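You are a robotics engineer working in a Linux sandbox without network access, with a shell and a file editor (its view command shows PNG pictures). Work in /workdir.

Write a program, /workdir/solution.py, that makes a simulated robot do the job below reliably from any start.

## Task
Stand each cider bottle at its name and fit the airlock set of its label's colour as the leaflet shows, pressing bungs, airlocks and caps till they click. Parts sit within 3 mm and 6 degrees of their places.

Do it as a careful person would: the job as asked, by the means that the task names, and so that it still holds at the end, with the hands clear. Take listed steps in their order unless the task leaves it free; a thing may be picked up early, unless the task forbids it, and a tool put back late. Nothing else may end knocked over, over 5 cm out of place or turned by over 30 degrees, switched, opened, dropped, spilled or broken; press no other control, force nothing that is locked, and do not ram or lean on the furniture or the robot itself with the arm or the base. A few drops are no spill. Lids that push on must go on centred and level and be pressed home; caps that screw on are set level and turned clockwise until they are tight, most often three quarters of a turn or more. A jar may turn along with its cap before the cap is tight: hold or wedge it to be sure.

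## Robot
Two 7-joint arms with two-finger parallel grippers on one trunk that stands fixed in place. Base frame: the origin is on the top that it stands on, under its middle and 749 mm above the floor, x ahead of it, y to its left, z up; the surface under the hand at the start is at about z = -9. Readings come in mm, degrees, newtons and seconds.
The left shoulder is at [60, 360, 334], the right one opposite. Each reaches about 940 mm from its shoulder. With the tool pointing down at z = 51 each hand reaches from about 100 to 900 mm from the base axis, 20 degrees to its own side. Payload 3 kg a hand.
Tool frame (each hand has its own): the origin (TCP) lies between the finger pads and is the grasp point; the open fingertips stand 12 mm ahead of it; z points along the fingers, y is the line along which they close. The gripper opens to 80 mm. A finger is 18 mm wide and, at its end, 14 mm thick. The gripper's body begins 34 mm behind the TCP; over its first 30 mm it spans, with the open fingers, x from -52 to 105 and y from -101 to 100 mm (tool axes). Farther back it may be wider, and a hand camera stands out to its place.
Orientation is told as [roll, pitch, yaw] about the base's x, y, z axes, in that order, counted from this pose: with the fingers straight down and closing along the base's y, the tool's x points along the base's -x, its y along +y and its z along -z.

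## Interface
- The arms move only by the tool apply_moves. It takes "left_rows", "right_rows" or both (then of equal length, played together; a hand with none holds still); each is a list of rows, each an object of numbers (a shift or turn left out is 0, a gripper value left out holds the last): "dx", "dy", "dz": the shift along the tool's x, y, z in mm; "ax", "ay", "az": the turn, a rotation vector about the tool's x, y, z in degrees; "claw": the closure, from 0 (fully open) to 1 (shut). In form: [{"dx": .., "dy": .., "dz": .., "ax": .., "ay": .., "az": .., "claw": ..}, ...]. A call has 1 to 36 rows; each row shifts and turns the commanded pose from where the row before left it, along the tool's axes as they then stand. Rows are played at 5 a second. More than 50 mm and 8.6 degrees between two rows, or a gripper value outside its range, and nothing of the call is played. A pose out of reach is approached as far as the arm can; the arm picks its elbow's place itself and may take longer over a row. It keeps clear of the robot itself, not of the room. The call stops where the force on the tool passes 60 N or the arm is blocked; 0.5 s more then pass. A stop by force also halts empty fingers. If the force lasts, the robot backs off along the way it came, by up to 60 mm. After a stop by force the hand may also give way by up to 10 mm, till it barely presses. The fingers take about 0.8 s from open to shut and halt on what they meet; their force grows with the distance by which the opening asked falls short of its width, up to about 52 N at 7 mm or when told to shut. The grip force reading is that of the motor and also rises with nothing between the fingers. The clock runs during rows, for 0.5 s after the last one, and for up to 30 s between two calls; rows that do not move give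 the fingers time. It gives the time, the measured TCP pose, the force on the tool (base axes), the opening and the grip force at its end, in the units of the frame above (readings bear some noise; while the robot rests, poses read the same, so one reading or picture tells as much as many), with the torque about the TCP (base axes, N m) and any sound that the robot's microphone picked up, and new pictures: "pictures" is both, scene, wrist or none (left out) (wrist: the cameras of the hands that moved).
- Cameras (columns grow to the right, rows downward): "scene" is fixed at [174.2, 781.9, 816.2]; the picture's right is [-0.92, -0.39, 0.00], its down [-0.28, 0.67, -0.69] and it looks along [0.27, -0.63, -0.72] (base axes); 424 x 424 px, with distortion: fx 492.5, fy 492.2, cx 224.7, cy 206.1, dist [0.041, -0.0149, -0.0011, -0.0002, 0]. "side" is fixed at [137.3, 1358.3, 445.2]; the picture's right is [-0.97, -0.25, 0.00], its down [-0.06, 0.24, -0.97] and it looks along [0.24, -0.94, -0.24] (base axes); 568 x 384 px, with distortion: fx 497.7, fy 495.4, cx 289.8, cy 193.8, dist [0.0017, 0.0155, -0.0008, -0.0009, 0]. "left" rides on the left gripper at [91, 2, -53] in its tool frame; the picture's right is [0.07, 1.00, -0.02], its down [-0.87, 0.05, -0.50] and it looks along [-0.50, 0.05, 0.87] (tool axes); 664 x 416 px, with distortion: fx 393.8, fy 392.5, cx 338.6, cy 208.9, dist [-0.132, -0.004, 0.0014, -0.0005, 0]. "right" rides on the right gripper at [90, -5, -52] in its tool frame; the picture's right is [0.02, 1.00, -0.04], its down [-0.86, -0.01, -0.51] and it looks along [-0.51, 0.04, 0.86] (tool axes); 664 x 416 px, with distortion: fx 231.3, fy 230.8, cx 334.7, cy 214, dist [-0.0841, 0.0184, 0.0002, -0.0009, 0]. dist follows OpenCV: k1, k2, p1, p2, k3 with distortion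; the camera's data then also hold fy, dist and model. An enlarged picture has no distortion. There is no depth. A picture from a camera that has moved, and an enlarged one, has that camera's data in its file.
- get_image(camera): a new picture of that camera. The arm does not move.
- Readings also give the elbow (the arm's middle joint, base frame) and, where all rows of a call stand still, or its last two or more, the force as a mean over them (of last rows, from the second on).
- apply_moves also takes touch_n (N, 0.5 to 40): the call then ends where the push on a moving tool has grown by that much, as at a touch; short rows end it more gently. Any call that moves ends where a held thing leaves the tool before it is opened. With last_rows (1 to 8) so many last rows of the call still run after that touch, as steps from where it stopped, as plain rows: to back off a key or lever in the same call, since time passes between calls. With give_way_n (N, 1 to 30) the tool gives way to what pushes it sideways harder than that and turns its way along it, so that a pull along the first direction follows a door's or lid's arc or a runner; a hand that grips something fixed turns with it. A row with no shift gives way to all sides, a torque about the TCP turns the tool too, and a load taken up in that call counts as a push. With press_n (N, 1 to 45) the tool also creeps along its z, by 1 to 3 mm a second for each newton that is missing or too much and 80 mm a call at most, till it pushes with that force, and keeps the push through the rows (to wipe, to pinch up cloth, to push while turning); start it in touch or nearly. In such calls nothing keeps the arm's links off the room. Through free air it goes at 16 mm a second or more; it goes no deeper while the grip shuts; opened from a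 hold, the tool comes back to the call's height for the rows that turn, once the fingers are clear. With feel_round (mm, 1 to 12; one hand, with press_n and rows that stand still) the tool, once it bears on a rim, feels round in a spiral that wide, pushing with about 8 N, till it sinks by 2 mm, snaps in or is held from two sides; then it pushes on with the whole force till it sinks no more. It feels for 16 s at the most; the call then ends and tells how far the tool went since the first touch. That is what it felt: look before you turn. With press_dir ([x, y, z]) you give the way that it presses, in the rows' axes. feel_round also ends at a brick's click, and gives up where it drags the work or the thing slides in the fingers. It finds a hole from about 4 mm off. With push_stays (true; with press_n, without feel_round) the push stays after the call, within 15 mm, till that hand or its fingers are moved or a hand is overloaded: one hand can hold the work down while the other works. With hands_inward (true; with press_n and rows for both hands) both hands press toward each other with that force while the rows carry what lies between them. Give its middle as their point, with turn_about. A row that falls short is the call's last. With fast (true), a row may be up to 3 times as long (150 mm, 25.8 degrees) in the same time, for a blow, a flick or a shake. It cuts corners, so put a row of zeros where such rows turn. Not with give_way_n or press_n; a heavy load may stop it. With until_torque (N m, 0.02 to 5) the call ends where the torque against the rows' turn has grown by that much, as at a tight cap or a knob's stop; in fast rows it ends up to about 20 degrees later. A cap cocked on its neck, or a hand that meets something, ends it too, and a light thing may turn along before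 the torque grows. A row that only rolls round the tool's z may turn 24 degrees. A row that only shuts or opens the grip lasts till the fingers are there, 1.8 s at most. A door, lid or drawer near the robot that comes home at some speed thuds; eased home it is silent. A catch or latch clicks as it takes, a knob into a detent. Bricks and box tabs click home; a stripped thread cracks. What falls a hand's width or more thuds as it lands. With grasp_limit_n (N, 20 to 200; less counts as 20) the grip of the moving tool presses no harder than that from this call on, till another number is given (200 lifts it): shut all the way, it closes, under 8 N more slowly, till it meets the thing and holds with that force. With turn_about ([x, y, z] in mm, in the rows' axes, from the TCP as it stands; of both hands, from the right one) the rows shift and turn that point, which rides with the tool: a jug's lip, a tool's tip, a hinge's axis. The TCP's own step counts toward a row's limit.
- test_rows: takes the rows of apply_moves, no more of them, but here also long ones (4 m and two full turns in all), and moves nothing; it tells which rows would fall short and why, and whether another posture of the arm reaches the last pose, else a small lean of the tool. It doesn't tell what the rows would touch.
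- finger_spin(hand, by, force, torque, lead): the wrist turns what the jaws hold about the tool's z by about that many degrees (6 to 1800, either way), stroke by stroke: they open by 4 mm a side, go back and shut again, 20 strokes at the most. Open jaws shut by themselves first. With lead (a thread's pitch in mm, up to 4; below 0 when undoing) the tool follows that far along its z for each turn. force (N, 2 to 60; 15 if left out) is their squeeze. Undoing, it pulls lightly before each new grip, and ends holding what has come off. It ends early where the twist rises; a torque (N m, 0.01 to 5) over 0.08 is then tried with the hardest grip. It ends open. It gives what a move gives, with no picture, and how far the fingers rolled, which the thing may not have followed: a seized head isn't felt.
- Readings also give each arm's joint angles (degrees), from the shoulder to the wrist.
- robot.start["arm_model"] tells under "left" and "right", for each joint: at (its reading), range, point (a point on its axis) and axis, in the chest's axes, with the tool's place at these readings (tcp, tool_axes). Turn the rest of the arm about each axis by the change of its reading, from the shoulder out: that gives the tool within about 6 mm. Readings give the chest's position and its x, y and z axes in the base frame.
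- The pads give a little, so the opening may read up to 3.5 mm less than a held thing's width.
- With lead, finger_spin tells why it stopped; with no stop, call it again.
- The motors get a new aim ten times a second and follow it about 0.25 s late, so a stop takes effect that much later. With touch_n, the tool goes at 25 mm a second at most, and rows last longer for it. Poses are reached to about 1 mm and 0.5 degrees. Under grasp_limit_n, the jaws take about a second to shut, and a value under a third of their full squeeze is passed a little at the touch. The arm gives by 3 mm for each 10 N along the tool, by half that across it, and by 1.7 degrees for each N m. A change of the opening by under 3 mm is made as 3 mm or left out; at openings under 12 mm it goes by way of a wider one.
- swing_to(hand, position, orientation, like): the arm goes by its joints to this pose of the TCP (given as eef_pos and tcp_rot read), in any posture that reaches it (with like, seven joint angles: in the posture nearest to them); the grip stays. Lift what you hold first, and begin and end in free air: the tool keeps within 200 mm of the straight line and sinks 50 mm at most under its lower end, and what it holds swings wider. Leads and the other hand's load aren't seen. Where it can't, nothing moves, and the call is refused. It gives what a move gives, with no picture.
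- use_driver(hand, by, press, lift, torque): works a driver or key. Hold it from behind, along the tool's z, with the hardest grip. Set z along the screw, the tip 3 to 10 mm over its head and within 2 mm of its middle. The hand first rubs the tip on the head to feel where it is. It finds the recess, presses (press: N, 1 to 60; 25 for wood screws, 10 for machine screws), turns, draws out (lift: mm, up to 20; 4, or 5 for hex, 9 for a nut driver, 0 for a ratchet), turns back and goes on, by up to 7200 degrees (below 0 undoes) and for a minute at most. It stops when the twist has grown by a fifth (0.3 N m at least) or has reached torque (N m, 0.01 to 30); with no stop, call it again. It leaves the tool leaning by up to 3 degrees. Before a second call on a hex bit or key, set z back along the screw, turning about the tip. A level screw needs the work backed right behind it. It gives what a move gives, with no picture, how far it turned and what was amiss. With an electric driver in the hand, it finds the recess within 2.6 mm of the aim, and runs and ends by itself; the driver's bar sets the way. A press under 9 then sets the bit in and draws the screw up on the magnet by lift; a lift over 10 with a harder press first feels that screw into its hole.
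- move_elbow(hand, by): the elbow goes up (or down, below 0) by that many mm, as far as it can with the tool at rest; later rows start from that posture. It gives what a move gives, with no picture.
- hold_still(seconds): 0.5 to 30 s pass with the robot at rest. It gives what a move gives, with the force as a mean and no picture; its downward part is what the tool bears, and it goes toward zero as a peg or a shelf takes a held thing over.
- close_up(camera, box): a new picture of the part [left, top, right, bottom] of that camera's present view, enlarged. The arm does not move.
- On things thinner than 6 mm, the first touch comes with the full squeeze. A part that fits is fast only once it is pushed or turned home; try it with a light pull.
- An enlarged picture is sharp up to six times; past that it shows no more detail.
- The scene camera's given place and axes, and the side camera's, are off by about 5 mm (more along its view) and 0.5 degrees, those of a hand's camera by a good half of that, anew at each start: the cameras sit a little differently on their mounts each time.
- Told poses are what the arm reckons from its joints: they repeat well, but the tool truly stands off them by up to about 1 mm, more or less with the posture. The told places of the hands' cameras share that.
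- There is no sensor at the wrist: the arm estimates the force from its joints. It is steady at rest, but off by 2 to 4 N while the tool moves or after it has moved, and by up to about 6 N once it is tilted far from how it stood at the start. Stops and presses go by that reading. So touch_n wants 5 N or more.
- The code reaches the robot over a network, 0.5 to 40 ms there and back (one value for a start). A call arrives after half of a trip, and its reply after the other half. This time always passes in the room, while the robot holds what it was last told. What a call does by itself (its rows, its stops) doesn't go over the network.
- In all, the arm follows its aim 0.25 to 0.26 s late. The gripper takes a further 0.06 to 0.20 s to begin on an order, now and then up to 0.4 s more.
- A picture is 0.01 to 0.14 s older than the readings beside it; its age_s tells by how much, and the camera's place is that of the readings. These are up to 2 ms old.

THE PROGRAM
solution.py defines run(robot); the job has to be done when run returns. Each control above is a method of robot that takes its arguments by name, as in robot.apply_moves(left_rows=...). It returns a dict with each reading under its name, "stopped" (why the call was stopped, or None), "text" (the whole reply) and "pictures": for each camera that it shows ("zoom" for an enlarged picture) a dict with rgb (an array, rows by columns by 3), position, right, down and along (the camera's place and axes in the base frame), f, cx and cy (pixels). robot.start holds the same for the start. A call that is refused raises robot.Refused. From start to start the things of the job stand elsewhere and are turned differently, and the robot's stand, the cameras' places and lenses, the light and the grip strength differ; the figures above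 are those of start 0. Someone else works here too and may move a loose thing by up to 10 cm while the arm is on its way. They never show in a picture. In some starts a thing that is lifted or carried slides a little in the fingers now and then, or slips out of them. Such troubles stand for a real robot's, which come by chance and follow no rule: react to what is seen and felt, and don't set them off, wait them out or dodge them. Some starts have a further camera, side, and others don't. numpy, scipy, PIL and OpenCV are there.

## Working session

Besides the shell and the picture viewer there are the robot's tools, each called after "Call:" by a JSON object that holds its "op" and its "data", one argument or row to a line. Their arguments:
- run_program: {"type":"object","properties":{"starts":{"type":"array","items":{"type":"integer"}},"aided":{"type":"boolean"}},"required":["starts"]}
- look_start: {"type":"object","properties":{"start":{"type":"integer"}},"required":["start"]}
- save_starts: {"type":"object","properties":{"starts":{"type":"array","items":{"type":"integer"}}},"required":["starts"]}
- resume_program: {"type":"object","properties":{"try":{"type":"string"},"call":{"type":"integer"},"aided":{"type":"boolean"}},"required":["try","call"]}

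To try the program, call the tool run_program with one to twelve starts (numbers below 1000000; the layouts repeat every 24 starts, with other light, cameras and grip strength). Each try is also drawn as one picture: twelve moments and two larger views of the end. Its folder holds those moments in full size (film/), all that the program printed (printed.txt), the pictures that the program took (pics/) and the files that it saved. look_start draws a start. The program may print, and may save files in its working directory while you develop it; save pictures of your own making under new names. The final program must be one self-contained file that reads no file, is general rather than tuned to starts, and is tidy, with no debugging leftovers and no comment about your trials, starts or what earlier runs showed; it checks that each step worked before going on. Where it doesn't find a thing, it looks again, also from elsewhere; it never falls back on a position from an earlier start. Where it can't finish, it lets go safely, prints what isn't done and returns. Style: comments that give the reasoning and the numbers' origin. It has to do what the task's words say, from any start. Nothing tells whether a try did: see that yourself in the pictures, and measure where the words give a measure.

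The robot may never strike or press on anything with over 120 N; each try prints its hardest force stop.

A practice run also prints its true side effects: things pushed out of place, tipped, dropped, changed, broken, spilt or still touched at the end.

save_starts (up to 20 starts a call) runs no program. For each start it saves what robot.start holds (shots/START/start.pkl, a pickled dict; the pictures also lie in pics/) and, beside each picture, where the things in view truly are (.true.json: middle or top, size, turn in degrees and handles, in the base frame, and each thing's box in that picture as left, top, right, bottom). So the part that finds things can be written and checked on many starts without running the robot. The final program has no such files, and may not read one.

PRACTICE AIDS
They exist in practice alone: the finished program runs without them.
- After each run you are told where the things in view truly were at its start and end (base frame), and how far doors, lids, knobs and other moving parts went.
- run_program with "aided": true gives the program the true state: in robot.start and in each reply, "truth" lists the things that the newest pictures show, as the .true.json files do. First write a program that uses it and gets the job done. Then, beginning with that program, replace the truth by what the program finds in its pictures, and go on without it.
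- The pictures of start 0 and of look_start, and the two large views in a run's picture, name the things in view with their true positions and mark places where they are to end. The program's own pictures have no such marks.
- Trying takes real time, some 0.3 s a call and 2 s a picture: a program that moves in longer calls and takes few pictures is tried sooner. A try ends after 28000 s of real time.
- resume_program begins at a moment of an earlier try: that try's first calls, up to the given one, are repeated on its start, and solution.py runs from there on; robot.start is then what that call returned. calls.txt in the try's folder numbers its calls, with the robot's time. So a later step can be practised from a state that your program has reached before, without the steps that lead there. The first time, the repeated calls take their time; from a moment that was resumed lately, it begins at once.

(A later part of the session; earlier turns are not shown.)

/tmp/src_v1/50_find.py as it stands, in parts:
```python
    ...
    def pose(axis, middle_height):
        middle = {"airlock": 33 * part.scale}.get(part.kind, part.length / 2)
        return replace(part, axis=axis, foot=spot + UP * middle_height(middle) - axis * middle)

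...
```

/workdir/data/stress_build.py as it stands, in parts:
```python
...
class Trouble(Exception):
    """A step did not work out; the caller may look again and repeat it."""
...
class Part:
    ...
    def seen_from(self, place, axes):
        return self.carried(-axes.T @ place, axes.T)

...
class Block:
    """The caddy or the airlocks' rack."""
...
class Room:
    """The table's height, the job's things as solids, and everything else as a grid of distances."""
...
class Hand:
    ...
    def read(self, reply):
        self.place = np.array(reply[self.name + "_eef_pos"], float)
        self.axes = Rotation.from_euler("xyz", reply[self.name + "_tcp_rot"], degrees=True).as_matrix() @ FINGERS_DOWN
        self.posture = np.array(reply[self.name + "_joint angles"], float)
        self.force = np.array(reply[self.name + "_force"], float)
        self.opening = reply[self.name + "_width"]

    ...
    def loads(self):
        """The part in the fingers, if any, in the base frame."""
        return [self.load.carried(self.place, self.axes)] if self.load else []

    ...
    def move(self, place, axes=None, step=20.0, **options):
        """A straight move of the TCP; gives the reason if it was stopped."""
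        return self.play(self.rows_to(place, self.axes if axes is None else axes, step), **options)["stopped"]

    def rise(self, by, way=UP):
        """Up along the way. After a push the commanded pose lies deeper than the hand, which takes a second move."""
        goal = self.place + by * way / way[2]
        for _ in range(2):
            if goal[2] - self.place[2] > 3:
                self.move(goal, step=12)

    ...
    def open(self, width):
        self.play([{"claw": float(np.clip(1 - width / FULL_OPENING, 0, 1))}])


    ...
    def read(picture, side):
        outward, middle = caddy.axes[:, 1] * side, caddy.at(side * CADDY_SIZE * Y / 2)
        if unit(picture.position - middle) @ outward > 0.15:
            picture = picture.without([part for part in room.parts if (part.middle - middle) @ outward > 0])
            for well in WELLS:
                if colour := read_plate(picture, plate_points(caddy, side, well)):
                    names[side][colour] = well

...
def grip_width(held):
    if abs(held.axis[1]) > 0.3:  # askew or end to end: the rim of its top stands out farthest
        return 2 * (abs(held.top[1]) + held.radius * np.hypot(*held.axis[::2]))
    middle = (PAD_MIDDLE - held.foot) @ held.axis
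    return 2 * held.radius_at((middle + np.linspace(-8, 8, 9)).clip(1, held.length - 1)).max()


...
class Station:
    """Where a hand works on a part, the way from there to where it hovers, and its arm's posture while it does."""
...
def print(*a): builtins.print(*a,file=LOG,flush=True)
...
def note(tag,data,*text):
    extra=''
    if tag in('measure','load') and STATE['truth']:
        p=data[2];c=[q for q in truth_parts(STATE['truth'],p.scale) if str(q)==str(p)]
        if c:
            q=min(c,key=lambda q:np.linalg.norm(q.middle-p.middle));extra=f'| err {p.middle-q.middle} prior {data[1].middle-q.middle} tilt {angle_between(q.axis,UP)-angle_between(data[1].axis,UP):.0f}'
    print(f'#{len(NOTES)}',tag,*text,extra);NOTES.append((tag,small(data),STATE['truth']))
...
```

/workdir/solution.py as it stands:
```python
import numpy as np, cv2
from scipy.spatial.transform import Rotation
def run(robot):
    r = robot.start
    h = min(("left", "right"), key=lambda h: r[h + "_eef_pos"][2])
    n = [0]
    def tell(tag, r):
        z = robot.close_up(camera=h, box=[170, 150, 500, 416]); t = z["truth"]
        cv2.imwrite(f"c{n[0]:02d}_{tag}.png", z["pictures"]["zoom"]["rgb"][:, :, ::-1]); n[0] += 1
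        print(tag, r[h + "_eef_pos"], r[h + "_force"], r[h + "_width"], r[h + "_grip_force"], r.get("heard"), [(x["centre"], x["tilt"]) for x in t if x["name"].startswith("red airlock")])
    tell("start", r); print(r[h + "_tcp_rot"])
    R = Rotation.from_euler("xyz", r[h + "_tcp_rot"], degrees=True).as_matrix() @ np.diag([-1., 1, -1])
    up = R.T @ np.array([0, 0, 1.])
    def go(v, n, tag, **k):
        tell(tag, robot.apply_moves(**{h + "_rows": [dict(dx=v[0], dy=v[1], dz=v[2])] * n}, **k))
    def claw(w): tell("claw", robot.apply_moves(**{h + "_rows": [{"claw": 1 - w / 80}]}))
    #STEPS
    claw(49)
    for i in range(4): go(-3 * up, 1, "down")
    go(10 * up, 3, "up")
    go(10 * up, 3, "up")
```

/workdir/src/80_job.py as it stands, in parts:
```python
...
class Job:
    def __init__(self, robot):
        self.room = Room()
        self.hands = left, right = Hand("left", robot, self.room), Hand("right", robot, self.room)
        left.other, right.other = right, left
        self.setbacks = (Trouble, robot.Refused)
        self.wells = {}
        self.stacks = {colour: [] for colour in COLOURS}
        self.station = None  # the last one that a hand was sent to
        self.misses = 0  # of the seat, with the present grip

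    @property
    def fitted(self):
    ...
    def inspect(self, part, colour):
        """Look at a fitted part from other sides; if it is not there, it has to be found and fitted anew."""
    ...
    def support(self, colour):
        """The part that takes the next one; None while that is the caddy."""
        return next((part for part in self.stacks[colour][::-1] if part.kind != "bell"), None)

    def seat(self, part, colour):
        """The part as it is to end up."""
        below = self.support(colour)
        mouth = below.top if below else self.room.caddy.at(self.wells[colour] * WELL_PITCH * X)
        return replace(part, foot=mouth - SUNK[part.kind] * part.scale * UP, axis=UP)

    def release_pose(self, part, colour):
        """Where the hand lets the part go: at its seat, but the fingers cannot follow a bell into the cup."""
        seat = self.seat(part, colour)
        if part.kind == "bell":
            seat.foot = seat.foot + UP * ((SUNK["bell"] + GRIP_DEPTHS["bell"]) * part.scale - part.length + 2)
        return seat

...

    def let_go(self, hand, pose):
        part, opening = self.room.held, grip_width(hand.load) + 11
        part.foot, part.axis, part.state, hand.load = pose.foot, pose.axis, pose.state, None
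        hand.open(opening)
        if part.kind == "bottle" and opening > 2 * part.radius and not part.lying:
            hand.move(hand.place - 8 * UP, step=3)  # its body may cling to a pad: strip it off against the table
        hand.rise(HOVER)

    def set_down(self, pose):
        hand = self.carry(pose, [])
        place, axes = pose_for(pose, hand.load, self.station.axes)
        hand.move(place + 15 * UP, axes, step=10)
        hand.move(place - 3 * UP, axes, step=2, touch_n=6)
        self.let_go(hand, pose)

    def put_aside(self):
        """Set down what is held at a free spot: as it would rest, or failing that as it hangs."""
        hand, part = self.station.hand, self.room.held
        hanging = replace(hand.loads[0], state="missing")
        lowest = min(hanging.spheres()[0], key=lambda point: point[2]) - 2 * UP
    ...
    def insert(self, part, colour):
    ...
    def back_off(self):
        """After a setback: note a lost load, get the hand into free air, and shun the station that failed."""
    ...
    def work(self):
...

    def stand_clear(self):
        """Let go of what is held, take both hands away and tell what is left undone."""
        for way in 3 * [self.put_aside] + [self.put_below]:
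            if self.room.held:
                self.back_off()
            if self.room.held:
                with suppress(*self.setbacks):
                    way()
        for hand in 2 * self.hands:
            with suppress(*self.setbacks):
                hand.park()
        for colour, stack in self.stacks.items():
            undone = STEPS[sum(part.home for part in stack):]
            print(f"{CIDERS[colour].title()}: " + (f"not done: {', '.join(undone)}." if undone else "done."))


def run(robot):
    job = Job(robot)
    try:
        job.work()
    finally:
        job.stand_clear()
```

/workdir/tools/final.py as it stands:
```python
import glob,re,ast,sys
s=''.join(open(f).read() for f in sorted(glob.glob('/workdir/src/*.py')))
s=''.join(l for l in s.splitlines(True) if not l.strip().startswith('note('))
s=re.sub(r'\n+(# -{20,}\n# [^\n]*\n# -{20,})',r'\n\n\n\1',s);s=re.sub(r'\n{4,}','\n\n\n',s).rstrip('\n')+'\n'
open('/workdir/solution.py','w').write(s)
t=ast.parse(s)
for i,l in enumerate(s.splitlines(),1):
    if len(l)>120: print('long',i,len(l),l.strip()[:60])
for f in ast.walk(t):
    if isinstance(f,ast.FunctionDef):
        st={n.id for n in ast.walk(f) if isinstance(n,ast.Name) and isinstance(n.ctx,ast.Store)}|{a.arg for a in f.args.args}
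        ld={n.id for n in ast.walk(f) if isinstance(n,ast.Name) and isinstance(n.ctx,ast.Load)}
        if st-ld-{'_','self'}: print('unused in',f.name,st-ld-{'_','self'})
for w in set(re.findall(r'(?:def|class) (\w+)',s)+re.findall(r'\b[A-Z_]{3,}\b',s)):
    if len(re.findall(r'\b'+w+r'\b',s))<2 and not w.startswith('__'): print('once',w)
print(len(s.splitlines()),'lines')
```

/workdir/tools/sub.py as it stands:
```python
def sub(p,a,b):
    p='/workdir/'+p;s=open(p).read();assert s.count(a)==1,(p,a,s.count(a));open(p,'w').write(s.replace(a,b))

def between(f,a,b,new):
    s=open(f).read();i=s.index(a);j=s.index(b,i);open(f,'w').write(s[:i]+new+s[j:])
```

Call:
{"op": "resume_program", "data": {
  "try": "044_start6022",
  "call": 930,
  "aided": true
}}

```text
start 6022: the program ran to its end; ended at 1161 s after 15 calls; force stops 0; side effects: none; picture: runs/051_start6022/film.png
truly, at the start (base frame, mm): bottle caddy middle [271.0, 147.0, 6.0], turned -86.0 degrees; apple cider bottle middle [409.0, 420.0, 63.0], turned -39.0 degrees; airlock bell middle [363.0, -30.0, 7.0], turned 19.0 degrees; pear cider bottle middle [438.0, 251.0, 63.0], turned -100.0 degrees; airlock bell middle [159.0, 58.0, 7.0], turned -46.0 degrees; cherry cider bottle middle [318.0, 363.0, 63.0], turned -89.0 degrees; airlock bell middle [205.0, -45.0, 7.0], turned 53.0 degrees; green bung middle [365.0, 208.0, 3.0], turned 143.0 degrees; green airlock middle [550.0, -247.0, 7.0], turned -136.0 degrees; green airlock cap middle [352.0, -301.0, -3.0], turned -165.0 degrees; yellow bung middle [148.0, -145.0, 3.0], turned -119.0 degrees; yellow airlock middle [413.0, 97.0, 7.0], turned -51.0 degrees; yellow airlock cap middle [265.0, -151.0, -3.0], turned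 37.0 degrees; red bung middle [231.0, 326.0, 3.0], turned -84.0 degrees; red airlock middle [521.0, -35.0, 7.0], turned 86.0 degrees; red airlock cap middle [284.0, -302.0, -3.0], turned 27.0 degrees
truly, at the end (base frame, mm): bottle caddy middle [271.0, 148.0, 6.0], turned -86.0 degrees; apple cider bottle middle [264.0, 244.0, 70.0], turned 21.0 degrees; airlock bell middle [262.0, 245.0, 182.0], turned 73.0 degrees; pear cider bottle middle [271.0, 149.0, 70.0], turned -180.0 degrees; airlock bell middle [277.0, 53.0, 182.0], turned 70.0 degrees; cherry cider bottle middle [278.0, 53.0, 70.0], turned -19.0 degrees; airlock bell middle [272.0, 148.0, 182.0], turned 173.0 degrees; green bung middle [264.0, 244.0, 141.0], turned 122.0 degrees; green airlock middle [264.0, 244.0, 172.0], turned 7.0 degrees; green airlock cap middle [264.0, 244.0, 210.0], turned 164.0 degrees; yellow bung middle [271.0, 149.0, 141.0], turned -159.0 degrees; yellow airlock middle [271.0, 149.0, 172.0], turned 22.0 degrees; yellow airlock cap middle [271.0, 149.0, 210.0], turned 36.0 degrees; red bung middle [278.0, 53.0, 141.0], turned 153.0 degrees; red airlock middle [278.0, 53.0, 172.0], turned -9.0 degrees; red airlock cap middle [278.0, 53.0, 211.0], turned 95.0 degrees
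start [278.7, 52.4, 219.9] [-0.2, -0.3, 2.7] 36.9 16.7 None [([278.0, 53.0, 172.0], 0), ([279.0, 53.0, 211.0], 0)]
[-0.1, -0.7, -139.9]
claw [278.0, 53.4, 219.9] [0.9, -1.2, 0.0] 48.9 0.1 None [([275.0, 57.0, 173.0], 2), ([274.0, 58.0, 211.0], 2)]
down [278.5, 52.8, 218.8] [0.6, -0.5, 5.1] 48.9 0.1 None [([276.0, 56.0, 173.0], 1), ([275.0, 57.0, 213.0], 9)]
down [277.9, 53.8, 213.2] [1.3, 0.6, 1.2] 48.9 0.1 None [([278.0, 53.0, 172.0], 0), ([278.0, 53.0, 211.0], 0)]
down [277.8, 53.8, 211.2] [1.1, -0.4, 2.0] 48.9 0.1 None [([278.0, 53.0, 172.0], 0), ([278.0, 53.0, 211.0], 0)]
down [278.2, 53.4, 207.8] [0.8, 0.3, 2.9] 48.9 0.1 None [([278.0, 53.0, 172.0], 0), ([278.0, 53.0, 211.0], 0)]
up [278.1, 53.4, 238.1] [1.0, 0.3, 0.4] 48.9 0.1 None [([278.0, 53.0, 172.0], 0), ([278.0, 53.0, 211.0], 0)]
up [278.1, 53.5, 267.8] [-0.7, -0.8, -0.4] 48.9 0.2 None [([278.0, 53.0, 172.0], 0), ([278.0, 53.0, 211.0], 0)]
```

```bash
cd /workdir; python3 - <<'E'
import sys; sys.path.insert(0,'tools')
from sub import sub
s=open('src/80_job.py').read()
a=s.index('    def let_go(self, hand, pose):'); b=s.index('    def set_down(self, pose):')
s=s[:a]+'''    def let_go(self, hand, pose):
        """Open and rise; then feel with the jaws whether the part has clung to a pad and come along."""
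        part, load, place, width = self.room.held, hand.load, hand.place, hand.opening
        part.foot, part.axis, part.state, hand.load = pose.foot, pose.axis, pose.state, None
        for clung in (False, True):
            if clung:
                print(f"The {part} has clung to a finger and is put back.")
                hand.move(place, step=5, touch_n=8)
            hand.open(grip_width(load) + 11)
            if clung:
                hand.move(place - 8 * UP, step=3, touch_n=20)  # strips it off against what it rests on
            hand.rise(place[2] + HOVER - hand.place[2])
            hand.open(width - 10)
            if hand.opening < width - 5:
                return
        part.state, part.home, hand.load = "held", False, load
        raise Trouble(f"the {part} does not come off the finger")

'''+s[b:]
open('src/80_job.py','w').write(s)
sub('src/80_job.py', '''        seat = self.seat(part, colour)
        self.stacks[colour].append(part)
        self.let_go(hand, replace(seat, state="fitted"))
''', '''        self.let_go(hand, replace(self.seat(part, colour), state="fitted"))
        self.stacks[colour].append(part)
''')
sub('src/80_job.py', '''    def stand_clear(self):''', '''    def review(self):
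        """A last look at the top of each stack, which is out of place if anything under it has been disturbed."""
        for colour, stack in self.stacks.items():
            try:
                if stack:
                    self.inspect(self.support(colour), colour)
            except self.setbacks as setback:
                print(f"Last look: {setback}.")

    def stand_clear(self):''')
sub('src/80_job.py', '''        job.work()
''', '''        job.work()
        job.review()
''')
E
python3 tools/final.py | tail -3; cp solution.py data/final_v4.py
cat > dev/t_letgo.py <<'E'

def run(robot):
    r = robot.start
    job = object.__new__(Job); job.room = Room()
    hands = []
    for name in ("left", "right"):
        h = object.__new__(Hand); h.name, h.robot, h.room, h.load, h.heard = name, robot, job.room, None, ""; h.read(r); hands.append(h)
    hands[0].other, hands[1].other = hands[1], hands[0]
    hand = min(hands, key=lambda h: h.place[2])
    if hand.opening > 50: part = Part("bottle", "green", np.array([521, -280, -6.]), UP, 0.957, "held")
    else: part = Part("cap", "red", np.array([279, 53, 205.]), UP, 0.96, "held")
    job.room.parts = [part]; hand.load = part.seen_from(hand.place, hand.axes)
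    play = hand.play
    def told(rows, **k):
        out = play(rows, **k); print(hand.place, hand.force, hand.opening, (out["stopped"] or "")[:20]); return out
    hand.play = told
    job.let_go(hand, replace(part, state="loose"))
    print(part.state)
E
cat data/final_v4.py dev/t_letgo.py > solution.py
```

```text
once TERM_CRITERIA_COUNT
once INTER_LINEAR
2217 lines
```

Call:
{"op": "resume_program", "data": {
  "try": "044_start6022",
  "call": 930,
  "aided": true
}}

```text
start 6022: the program ran to its end; ended at 1168 s after 8 calls; force stops 0; side effects: none; picture: runs/052_start6022/film.png
truly, at the start (base frame, mm): bottle caddy middle [271.0, 147.0, 6.0], turned -86.0 degrees; apple cider bottle middle [409.0, 420.0, 63.0], turned -39.0 degrees; airlock bell middle [363.0, -30.0, 7.0], turned 19.0 degrees; pear cider bottle middle [438.0, 251.0, 63.0], turned -100.0 degrees; airlock bell middle [159.0, 58.0, 7.0], turned -46.0 degrees; cherry cider bottle middle [318.0, 363.0, 63.0], turned -89.0 degrees; airlock bell middle [205.0, -45.0, 7.0], turned 53.0 degrees; green bung middle [365.0, 208.0, 3.0], turned 143.0 degrees; green airlock middle [550.0, -247.0, 7.0], turned -136.0 degrees; green airlock cap middle [352.0, -301.0, -3.0], turned -165.0 degrees; yellow bung middle [148.0, -145.0, 3.0], turned -119.0 degrees; yellow airlock middle [413.0, 97.0, 7.0], turned -51.0 degrees; yellow airlock cap middle [265.0, -151.0, -3.0], turned 37.0 degrees; red bung middle [231.0, 326.0, 3.0], turned -84.0 degrees; red airlock middle [521.0, -35.0, 7.0], turned 86.0 degrees; red airlock cap middle [284.0, -302.0, -3.0], turned 27.0 degrees
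truly, at the end (base frame, mm): bottle caddy middle [271.0, 148.0, 6.0], turned -86.0 degrees; apple cider bottle middle [264.0, 244.0, 70.0], turned 21.0 degrees; airlock bell middle [262.0, 245.0, 182.0], turned 73.0 degrees; pear cider bottle middle [271.0, 149.0, 70.0], turned -180.0 degrees; airlock bell middle [277.0, 55.0, 182.0], turned 70.0 degrees; cherry cider bottle middle [278.0, 53.0, 70.0], turned -19.0 degrees; airlock bell middle [272.0, 148.0, 182.0], turned 173.0 degrees; green bung middle [264.0, 244.0, 141.0], turned 122.0 degrees; green airlock middle [264.0, 244.0, 172.0], turned 7.0 degrees; green airlock cap middle [264.0, 244.0, 210.0], turned 164.0 degrees; yellow bung middle [271.0, 149.0, 141.0], turned -159.0 degrees; yellow airlock middle [271.0, 149.0, 172.0], turned 22.0 degrees; yellow airlock cap middle [271.0, 149.0, 210.0], turned 36.0 degrees; red bung middle [278.0, 53.0, 141.0], turned 153.0 degrees; red airlock middle [278.0, 53.0, 172.0], turned -9.0 degrees; red airlock cap middle [275.0, 55.0, 214.0], turned 94.0 degrees
[278.2  52.7 219.9] [ 0.9 -0.4  1.6] 48.9 
[277.8  53.6 269.9] [ 0.7 -0.3 -0.2] 48.9 
[277.8  53.6 269.7] [ 0.6 -0.3 -0.1] 37.2 
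The red cap has clung to a finger and is put back.
[279.9  51.8 227.2] [-0.5  0.9  2.3] 36.9 stopped in row 10 (l
[279.9  51.8 227.1] [-0.4  0.9  1.6] 48.9 
[278.5  52.9 211.9] [0.4 0.  1.9] 48.9 
[278.2  53.5 270.1] [-0.9 -0.2  0.7] 48.9 
[278.2  53.5 270.1] [-1.  -0.2  0.8] 27.9 
loose
```

Call:
{"op": "resume_program", "data": {
  "try": "040_start5024",
  "call": 949,
  "aided": true
}}

```text
start 5024: the program ran to its end; ended at 1198 s after 8 calls; force stops 0; side effects: the hand isn't clear of al apple; picture: runs/053_start5024/film.png
truly, at the start (base frame, mm): bottle caddy middle [322.0, 197.0, 10.0], turned -92.0 degrees; apple cider bottle middle [283.0, 591.0, 66.0], turned -29.0 degrees; airlock bell middle [164.0, -63.0, 11.0], turned 95.0 degrees; pear cider bottle middle [288.0, 394.0, 66.0], turned -142.0 degrees; airlock bell middle [456.0, 152.0, 11.0], turned -113.0 degrees; cherry cider bottle middle [411.0, 422.0, 66.0], turned -159.0 degrees; airlock bell middle [105.0, 90.0, 11.0], turned 56.0 degrees; green bung middle [219.0, -96.0, 7.0], turned 18.0 degrees; green airlock middle [585.0, -106.0, 10.0], turned -156.0 degrees; green airlock cap middle [262.0, -260.0, 0.0], turned 46.0 degrees; yellow bung middle [188.0, 105.0, 7.0], turned 67.0 degrees; yellow airlock middle [384.0, -34.0, 10.0], turned 82.0 degrees; yellow airlock cap middle [323.0, -153.0, 0.0], turned 126.0 degrees; red bung middle [334.0, -47.0, 7.0], turned -80.0 degrees; red airlock middle [554.0, -6.0, 10.0], turned 125.0 degrees; red airlock cap middle [143.0, -201.0, 0.0], turned -1.0 degrees
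truly, at the end (base frame, mm): bottle caddy middle [322.0, 197.0, 10.0], turned -92.0 degrees; apple cider bottle middle [526.0, -280.0, 66.0], turned -145.0 degrees; airlock bell middle [526.0, 81.0, 5.0], turned -122.0 degrees; pear cider bottle middle [322.0, 196.0, 74.0], turned -160.0 degrees; airlock bell middle [439.0, 122.0, 5.0], turned -45.0 degrees; cherry cider bottle middle [318.0, 102.0, 74.0], turned 141.0 degrees; airlock bell middle [105.0, 90.0, 11.0], turned 56.0 degrees; green bung middle [402.0, -280.0, 7.0], turned -1.0 degrees; green airlock middle [585.0, -106.0, 10.0], turned -156.0 degrees; green airlock cap middle [321.0, -361.0, 0.0], turned 47.0 degrees; yellow bung middle [188.0, 105.0, 7.0], turned 67.0 degrees; yellow airlock middle [384.0, -34.0, 10.0], turned 82.0 degrees; yellow airlock cap middle [323.0, -153.0, 0.0], turned 126.0 degrees; red bung middle [334.0, -47.0, 7.0], turned -80.0 degrees; red airlock middle [554.0, -6.0, 10.0], turned 125.0 degrees; red airlock cap middle [143.0, -201.0, 0.0], turned -1.0 degrees
[ 520.8 -284.1   72.6] [ 1.5  1.9 -1.4] 70.6 
[ 520.5 -283.2  121.3] [ 0.5  1.9 -7.7] 70.6 
[ 520.2 -283.5  122.8] [ 0.6  2.  -3.3] 58.7 
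The green bottle has clung to a finger and is put back.
[ 520.7 -284.    73.4] [ 1.7  2.  -0.2] 58.7 
[ 520.6 -283.9   73.6] [ 1.6  1.9 -5.1] 70.6 
[ 520.8 -283.6   65.1] [ 2.4  2.2 -0.3] 70.6 
[ 521.3 -284.2  121.9] [ 2.3  2.4 -2.6] 70.6 
[ 521.3 -284.2  121.8] [ 2.4  2.4 -2.6] 48.5 
loose
```

```bash
cd /workdir; python3 - <<'E'
import sys; sys.path.insert(0,'tools')
from sub import sub
s=open('src/80_job.py').read()
a=s.index('    def let_go(self, hand, pose):'); b=s.index('    def set_down(self, pose):')
s=s[:a]+'''    def let_go(self, hand, pose):
        """Open and rise; then feel with the jaws whether the part has clung to a pad and come along."""
        part, load, height, width = self.room.held, hand.load, hand.place[2], hand.opening
        part.foot, part.axis, part.state, hand.load = pose.foot, pose.axis, pose.state, None
        hand.open(grip_width(load) + 11)
        if self.clung:
            hand.move(hand.place - 8 * UP, step=3, touch_n=20)  # strips it off against what it rests on
        hand.rise(height + HOVER - hand.place[2])
        hand.open(width - 10)
        self.clung = hand.opening > width - 5
        if self.clung:
            part.state, part.home, hand.load = "held", False, load
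            raise Trouble(f"the {part} clings to a finger")

'''+s[b:]
open('src/80_job.py','w').write(s)
sub('src/80_job.py', '''        self.misses = 0  # of the seat, with the present grip
''', '''        self.misses = 0  # of the seat, with the present grip
        self.clung = False  # whether what was last let go stayed on a finger
''')
E
python3 tools/final.py | tail -1; cp solution.py data/final_v4.py; cat tools/state.py | head -40; sed -n '/^class Room/,/def things/p' src/45_room.py; ls dev; cat dev/common.py | head -50
```

```text
2214 lines
import sys;sys.path.insert(0,'/workdir/tools')
from recon import *
def state(run,n):
    """room with the true parts at note n"""
    room,L,R,views,N=recon(run)
    T={}
    for t,x,tr in N[:n+1]:
        bells=[q for q in tr if 'bell' in q['name']]
        if len(bells)==3: T.update({('b',i):q for i,q in enumerate(bells)})
        T.update({q['name']:q for q in tr if 'bell' not in q['name']})
    room.caddy,room.parts,_=truth_things(list(T.values()));room.table=room.caddy.at(-CADDY_SIZE*UP)[2]
    for p in room.parts:
        if abs(p.axis[2])<.99: p.foot,p.axis=p.middle-turn(UP,-90.)@p.axis*p.length/2,turn(UP,-90.)@p.axis
        if min(np.linalg.norm((p.foot-room.caddy.at(w*100*X))[:2]) for w in(-1,0,1))<6: p.state='fitted'
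    return room,L,R,N
def get(room,name): return [p for p in room.parts if str(p)==name][0]
class Room:
    """The table's height, the job's things as solids, and everything else as a grid of distances."""

    LOW, HIGH, CELL = np.array([-200.0, -1000, 0]), np.array([1100.0, 1000, 700]), 10.0

    def __init__(self):
        self.table = 5.0  # until it is measured: the stated -9, and the robot may stand 1 cm lower
        self.parts, self.caddy, self.rack = [], None, None
        self.stand = stand_solids()
        # Until it has been seen, nothing is trusted below the height at which the hands begin.
        self.unseen = [Box(np.array([750.0, 0, 0]), np.eye(3), np.array([400.0, 1000, 370])),
                       Box(np.array([0.0, 0, 0]), np.eye(3), np.array([400.0, 1000, 250]))]
        self.relief = self.tabletop = self.clutter = None
        self.trim = 0  # how much is taken off the clutter, which stereo makes 10 to 20 mm too fat

    @property
    def things(self):
cling.py
common.py
exp1.py
exp2.py
exp3.py
exp4.py
exp5.py
exp6.py
log.py
peek.py
restore.py
rough.py
snap.py
survey.py
survey2.py
swingtest.py
t_letgo.py
tr.py
import pickle,time,builtins,os
LOG=open('log.txt','w')
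def print(*a): builtins.print(*a,file=LOG,flush=True)
np.set_printoptions(precision=1,suppress=True,linewidth=200)
def pack(p):
    d=dict(p.__dict__);d['rgb']=cv2.imencode('.png',d['rgb'])[1];d['hidden']=cv2.imencode('.png',d['hidden'].astype(np.uint8))[1];return d
COL={'apple':'green','pear':'yellow','cherry':'red'}
def truth_parts(th,s):
    parts=[]
    for t in th:
        n=t['name'];w=n.split()
        if n.endswith('cider bottle'): kind,col='bottle',COL[w[0]]
        elif w[-1] in('bung','cap','airlock'): kind,col=w[-1],w[0]
        elif w[-1]=='bell': kind,col='bell','white'
        else: continue
        ax=turn(UP,t['yaw'])@turn(Y,-t.get('tilt',0))@UP
        p=Part(kind,col,np.zeros(3),ax,s);p.foot=np.array(t['centre'])-ax*p.length/2;parts.append(p)
    return parts
```

```bash
cd /workdir; cat > dev/t_letgo.py <<'E'

def run(robot):
    import pickle, base64
    class Proxy:
        def __getattr__(self, n): return getattr(robot, n)
    p = Proxy(); p.start = dict(robot.start); p.start["arm_model"] = pickle.loads(base64.b64decode(MODEL))
    p.start["pictures"] = {h: robot.get_image(camera=h)["pictures"][h] for h in ("left", "right")}
    job = Job(p); room = job.room; s = 0.96
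    room.unseen = [Box(np.array([950.0, 0, 0]), np.eye(3), np.array([400.0, 1000, 370]))]; room.table = -9.5
    job.wells = {"green": -1, "yellow": 0, "red": 1}
    room.caddy = Block(CADDY_SIZE, np.array([271, 148, 21.5]), -86.0, s)
    for colour, xy in (("green", (264, 244)), ("yellow", (271, 149)), ("red", (278, 53))):
        for kind, z in zip(STEPS, (70, 141, 172, 182, 210)):
            q = Part(kind, "white" if kind == "bell" else colour, np.zeros(3), UP, s, "fitted", True)
            q.foot = np.array([*xy, z - q.length / 2]); room.parts.append(q); job.stacks[colour].append(q)
    part = job.stacks["red"].pop(); part.state, part.home = "held", False
    hand = job.hands[0]; hand.load = part.seen_from(hand.place, hand.axes)
    job.station = Station(0, hand, part, hand.load, hand.place, hand.axes, HOVER * UP); job.misses = 1
    play = hand.play
    def told(rows, **k):
        out = play(rows, **k); print(hand.place, hand.force[2], hand.opening, (out["stopped"] or "")[:8], out.get("heard") or ""); return out
    hand.play = told
    try: job.let_go(hand, replace(part, state="fitted"))
    except Trouble as t: print(t); job.back_off()
    job.look_round = lambda: None
    job.work(); job.review(); job.stand_clear()
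E
python3 - <<'E'
import pickle,base64
m=pickle.load(open('shots/22/start.pkl','rb'))['arm_model']
open('solution.py','w').write(open('data/final_v4.py').read()+'\nMODEL=%r\n'%base64.b64encode(pickle.dumps(m))+open('dev/t_letgo.py').read())
E
```

```text
(no output)
```

Call:
{"op": "resume_program", "data": {
  "try": "044_start6022",
  "call": 930,
  "aided": true
}}

```text
start 6022: the program ran to its end; ended at 1217 s after 56 calls; force stops 0; side effects: none; picture: runs/054_start6022/film.png
truly, at the start (base frame, mm): bottle caddy middle [271.0, 147.0, 6.0], turned -86.0 degrees; apple cider bottle middle [409.0, 420.0, 63.0], turned -39.0 degrees; airlock bell middle [363.0, -30.0, 7.0], turned 19.0 degrees; pear cider bottle middle [438.0, 251.0, 63.0], turned -100.0 degrees; airlock bell middle [159.0, 58.0, 7.0], turned -46.0 degrees; cherry cider bottle middle [318.0, 363.0, 63.0], turned -89.0 degrees; airlock bell middle [205.0, -45.0, 7.0], turned 53.0 degrees; green bung middle [365.0, 208.0, 3.0], turned 143.0 degrees; green airlock middle [550.0, -247.0, 7.0], turned -136.0 degrees; green airlock cap middle [352.0, -301.0, -3.0], turned -165.0 degrees; yellow bung middle [148.0, -145.0, 3.0], turned -119.0 degrees; yellow airlock middle [413.0, 97.0, 7.0], turned -51.0 degrees; yellow airlock cap middle [265.0, -151.0, -3.0], turned 37.0 degrees; red bung middle [231.0, 326.0, 3.0], turned -84.0 degrees; red airlock middle [521.0, -35.0, 7.0], turned 86.0 degrees; red airlock cap middle [284.0, -302.0, -3.0], turned 27.0 degrees
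truly, at the end (base frame, mm): bottle caddy middle [271.0, 148.0, 6.0], turned -86.0 degrees; apple cider bottle middle [264.0, 244.0, 70.0], turned 21.0 degrees; airlock bell middle [263.0, 245.0, 182.0], turned 73.0 degrees; pear cider bottle middle [271.0, 149.0, 70.0], turned -180.0 degrees; airlock bell middle [280.0, 53.0, 182.0], turned 75.0 degrees; cherry cider bottle middle [279.0, 53.0, 70.0], turned -19.0 degrees; airlock bell middle [272.0, 148.0, 182.0], turned 173.0 degrees; green bung middle [264.0, 244.0, 141.0], turned 122.0 degrees; green airlock middle [264.0, 244.0, 172.0], turned 7.0 degrees; green airlock cap middle [264.0, 244.0, 210.0], turned 164.0 degrees; yellow bung middle [271.0, 149.0, 141.0], turned -159.0 degrees; yellow airlock middle [271.0, 149.0, 172.0], turned 22.0 degrees; yellow airlock cap middle [271.0, 149.0, 210.0], turned 36.0 degrees; red bung middle [279.0, 53.0, 141.0], turned 153.0 degrees; red airlock middle [279.0, 53.0, 172.0], turned -9.0 degrees; red airlock cap middle [279.0, 53.0, 210.0], turned 45.0 degrees
[278.   53.4 219.9] -0.4 48.9  
[277.8  54.  269.9] -0.5 48.9  
[277.9  54.  270. ] 0.3 37.2  
the red cap clings to a finger
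[277.7  53.2 230.9] 2.5 36.9  
[277.9  52.  219.4] 2.4 36.9 stopped  
[277.9  51.9 219.4] 1.6 48.9  
[277.8  52.3 211.6] 2.4 48.9  
[277.1  51.7 269.7] 1.8 48.9  
[277.1  51.7 269.7] 1.0 27.9  
[277.1  51.7 269.6] 1.0 0.0  
[280.   53.2 241.2] 1.7 0.0  
[281.2  52.6 229. ] 2.1 0.0 stopped  
[281.2  52.7 228.8] 8.5 0.0  
[281.3  52.5 228.6] 15.1 0.0  
[282.2  52.  228.2] 21.9 0.0  
[282.1  51.6 228.1] 25.6 0.0  
[282.2  51.4 228.3] 33.3 0.0  
[282.2  51.3 227.5] 37.0 0.0  snap
[281.3  52.2 227.4] 15.6 0.0  
[280.9  53.2 227.6] 6.0 0.0  
[280.4  54.5 275.4] 0.9 0.0  
Apple: done.
Pear: done.
Cherry: done.
```

```bash
cd /workdir; python3 tools/final.py | tail -1; cmp solution.py data/final_v4.py && echo same; grep -c "note(" solution.py
```

```text
2214 lines
same
0
```

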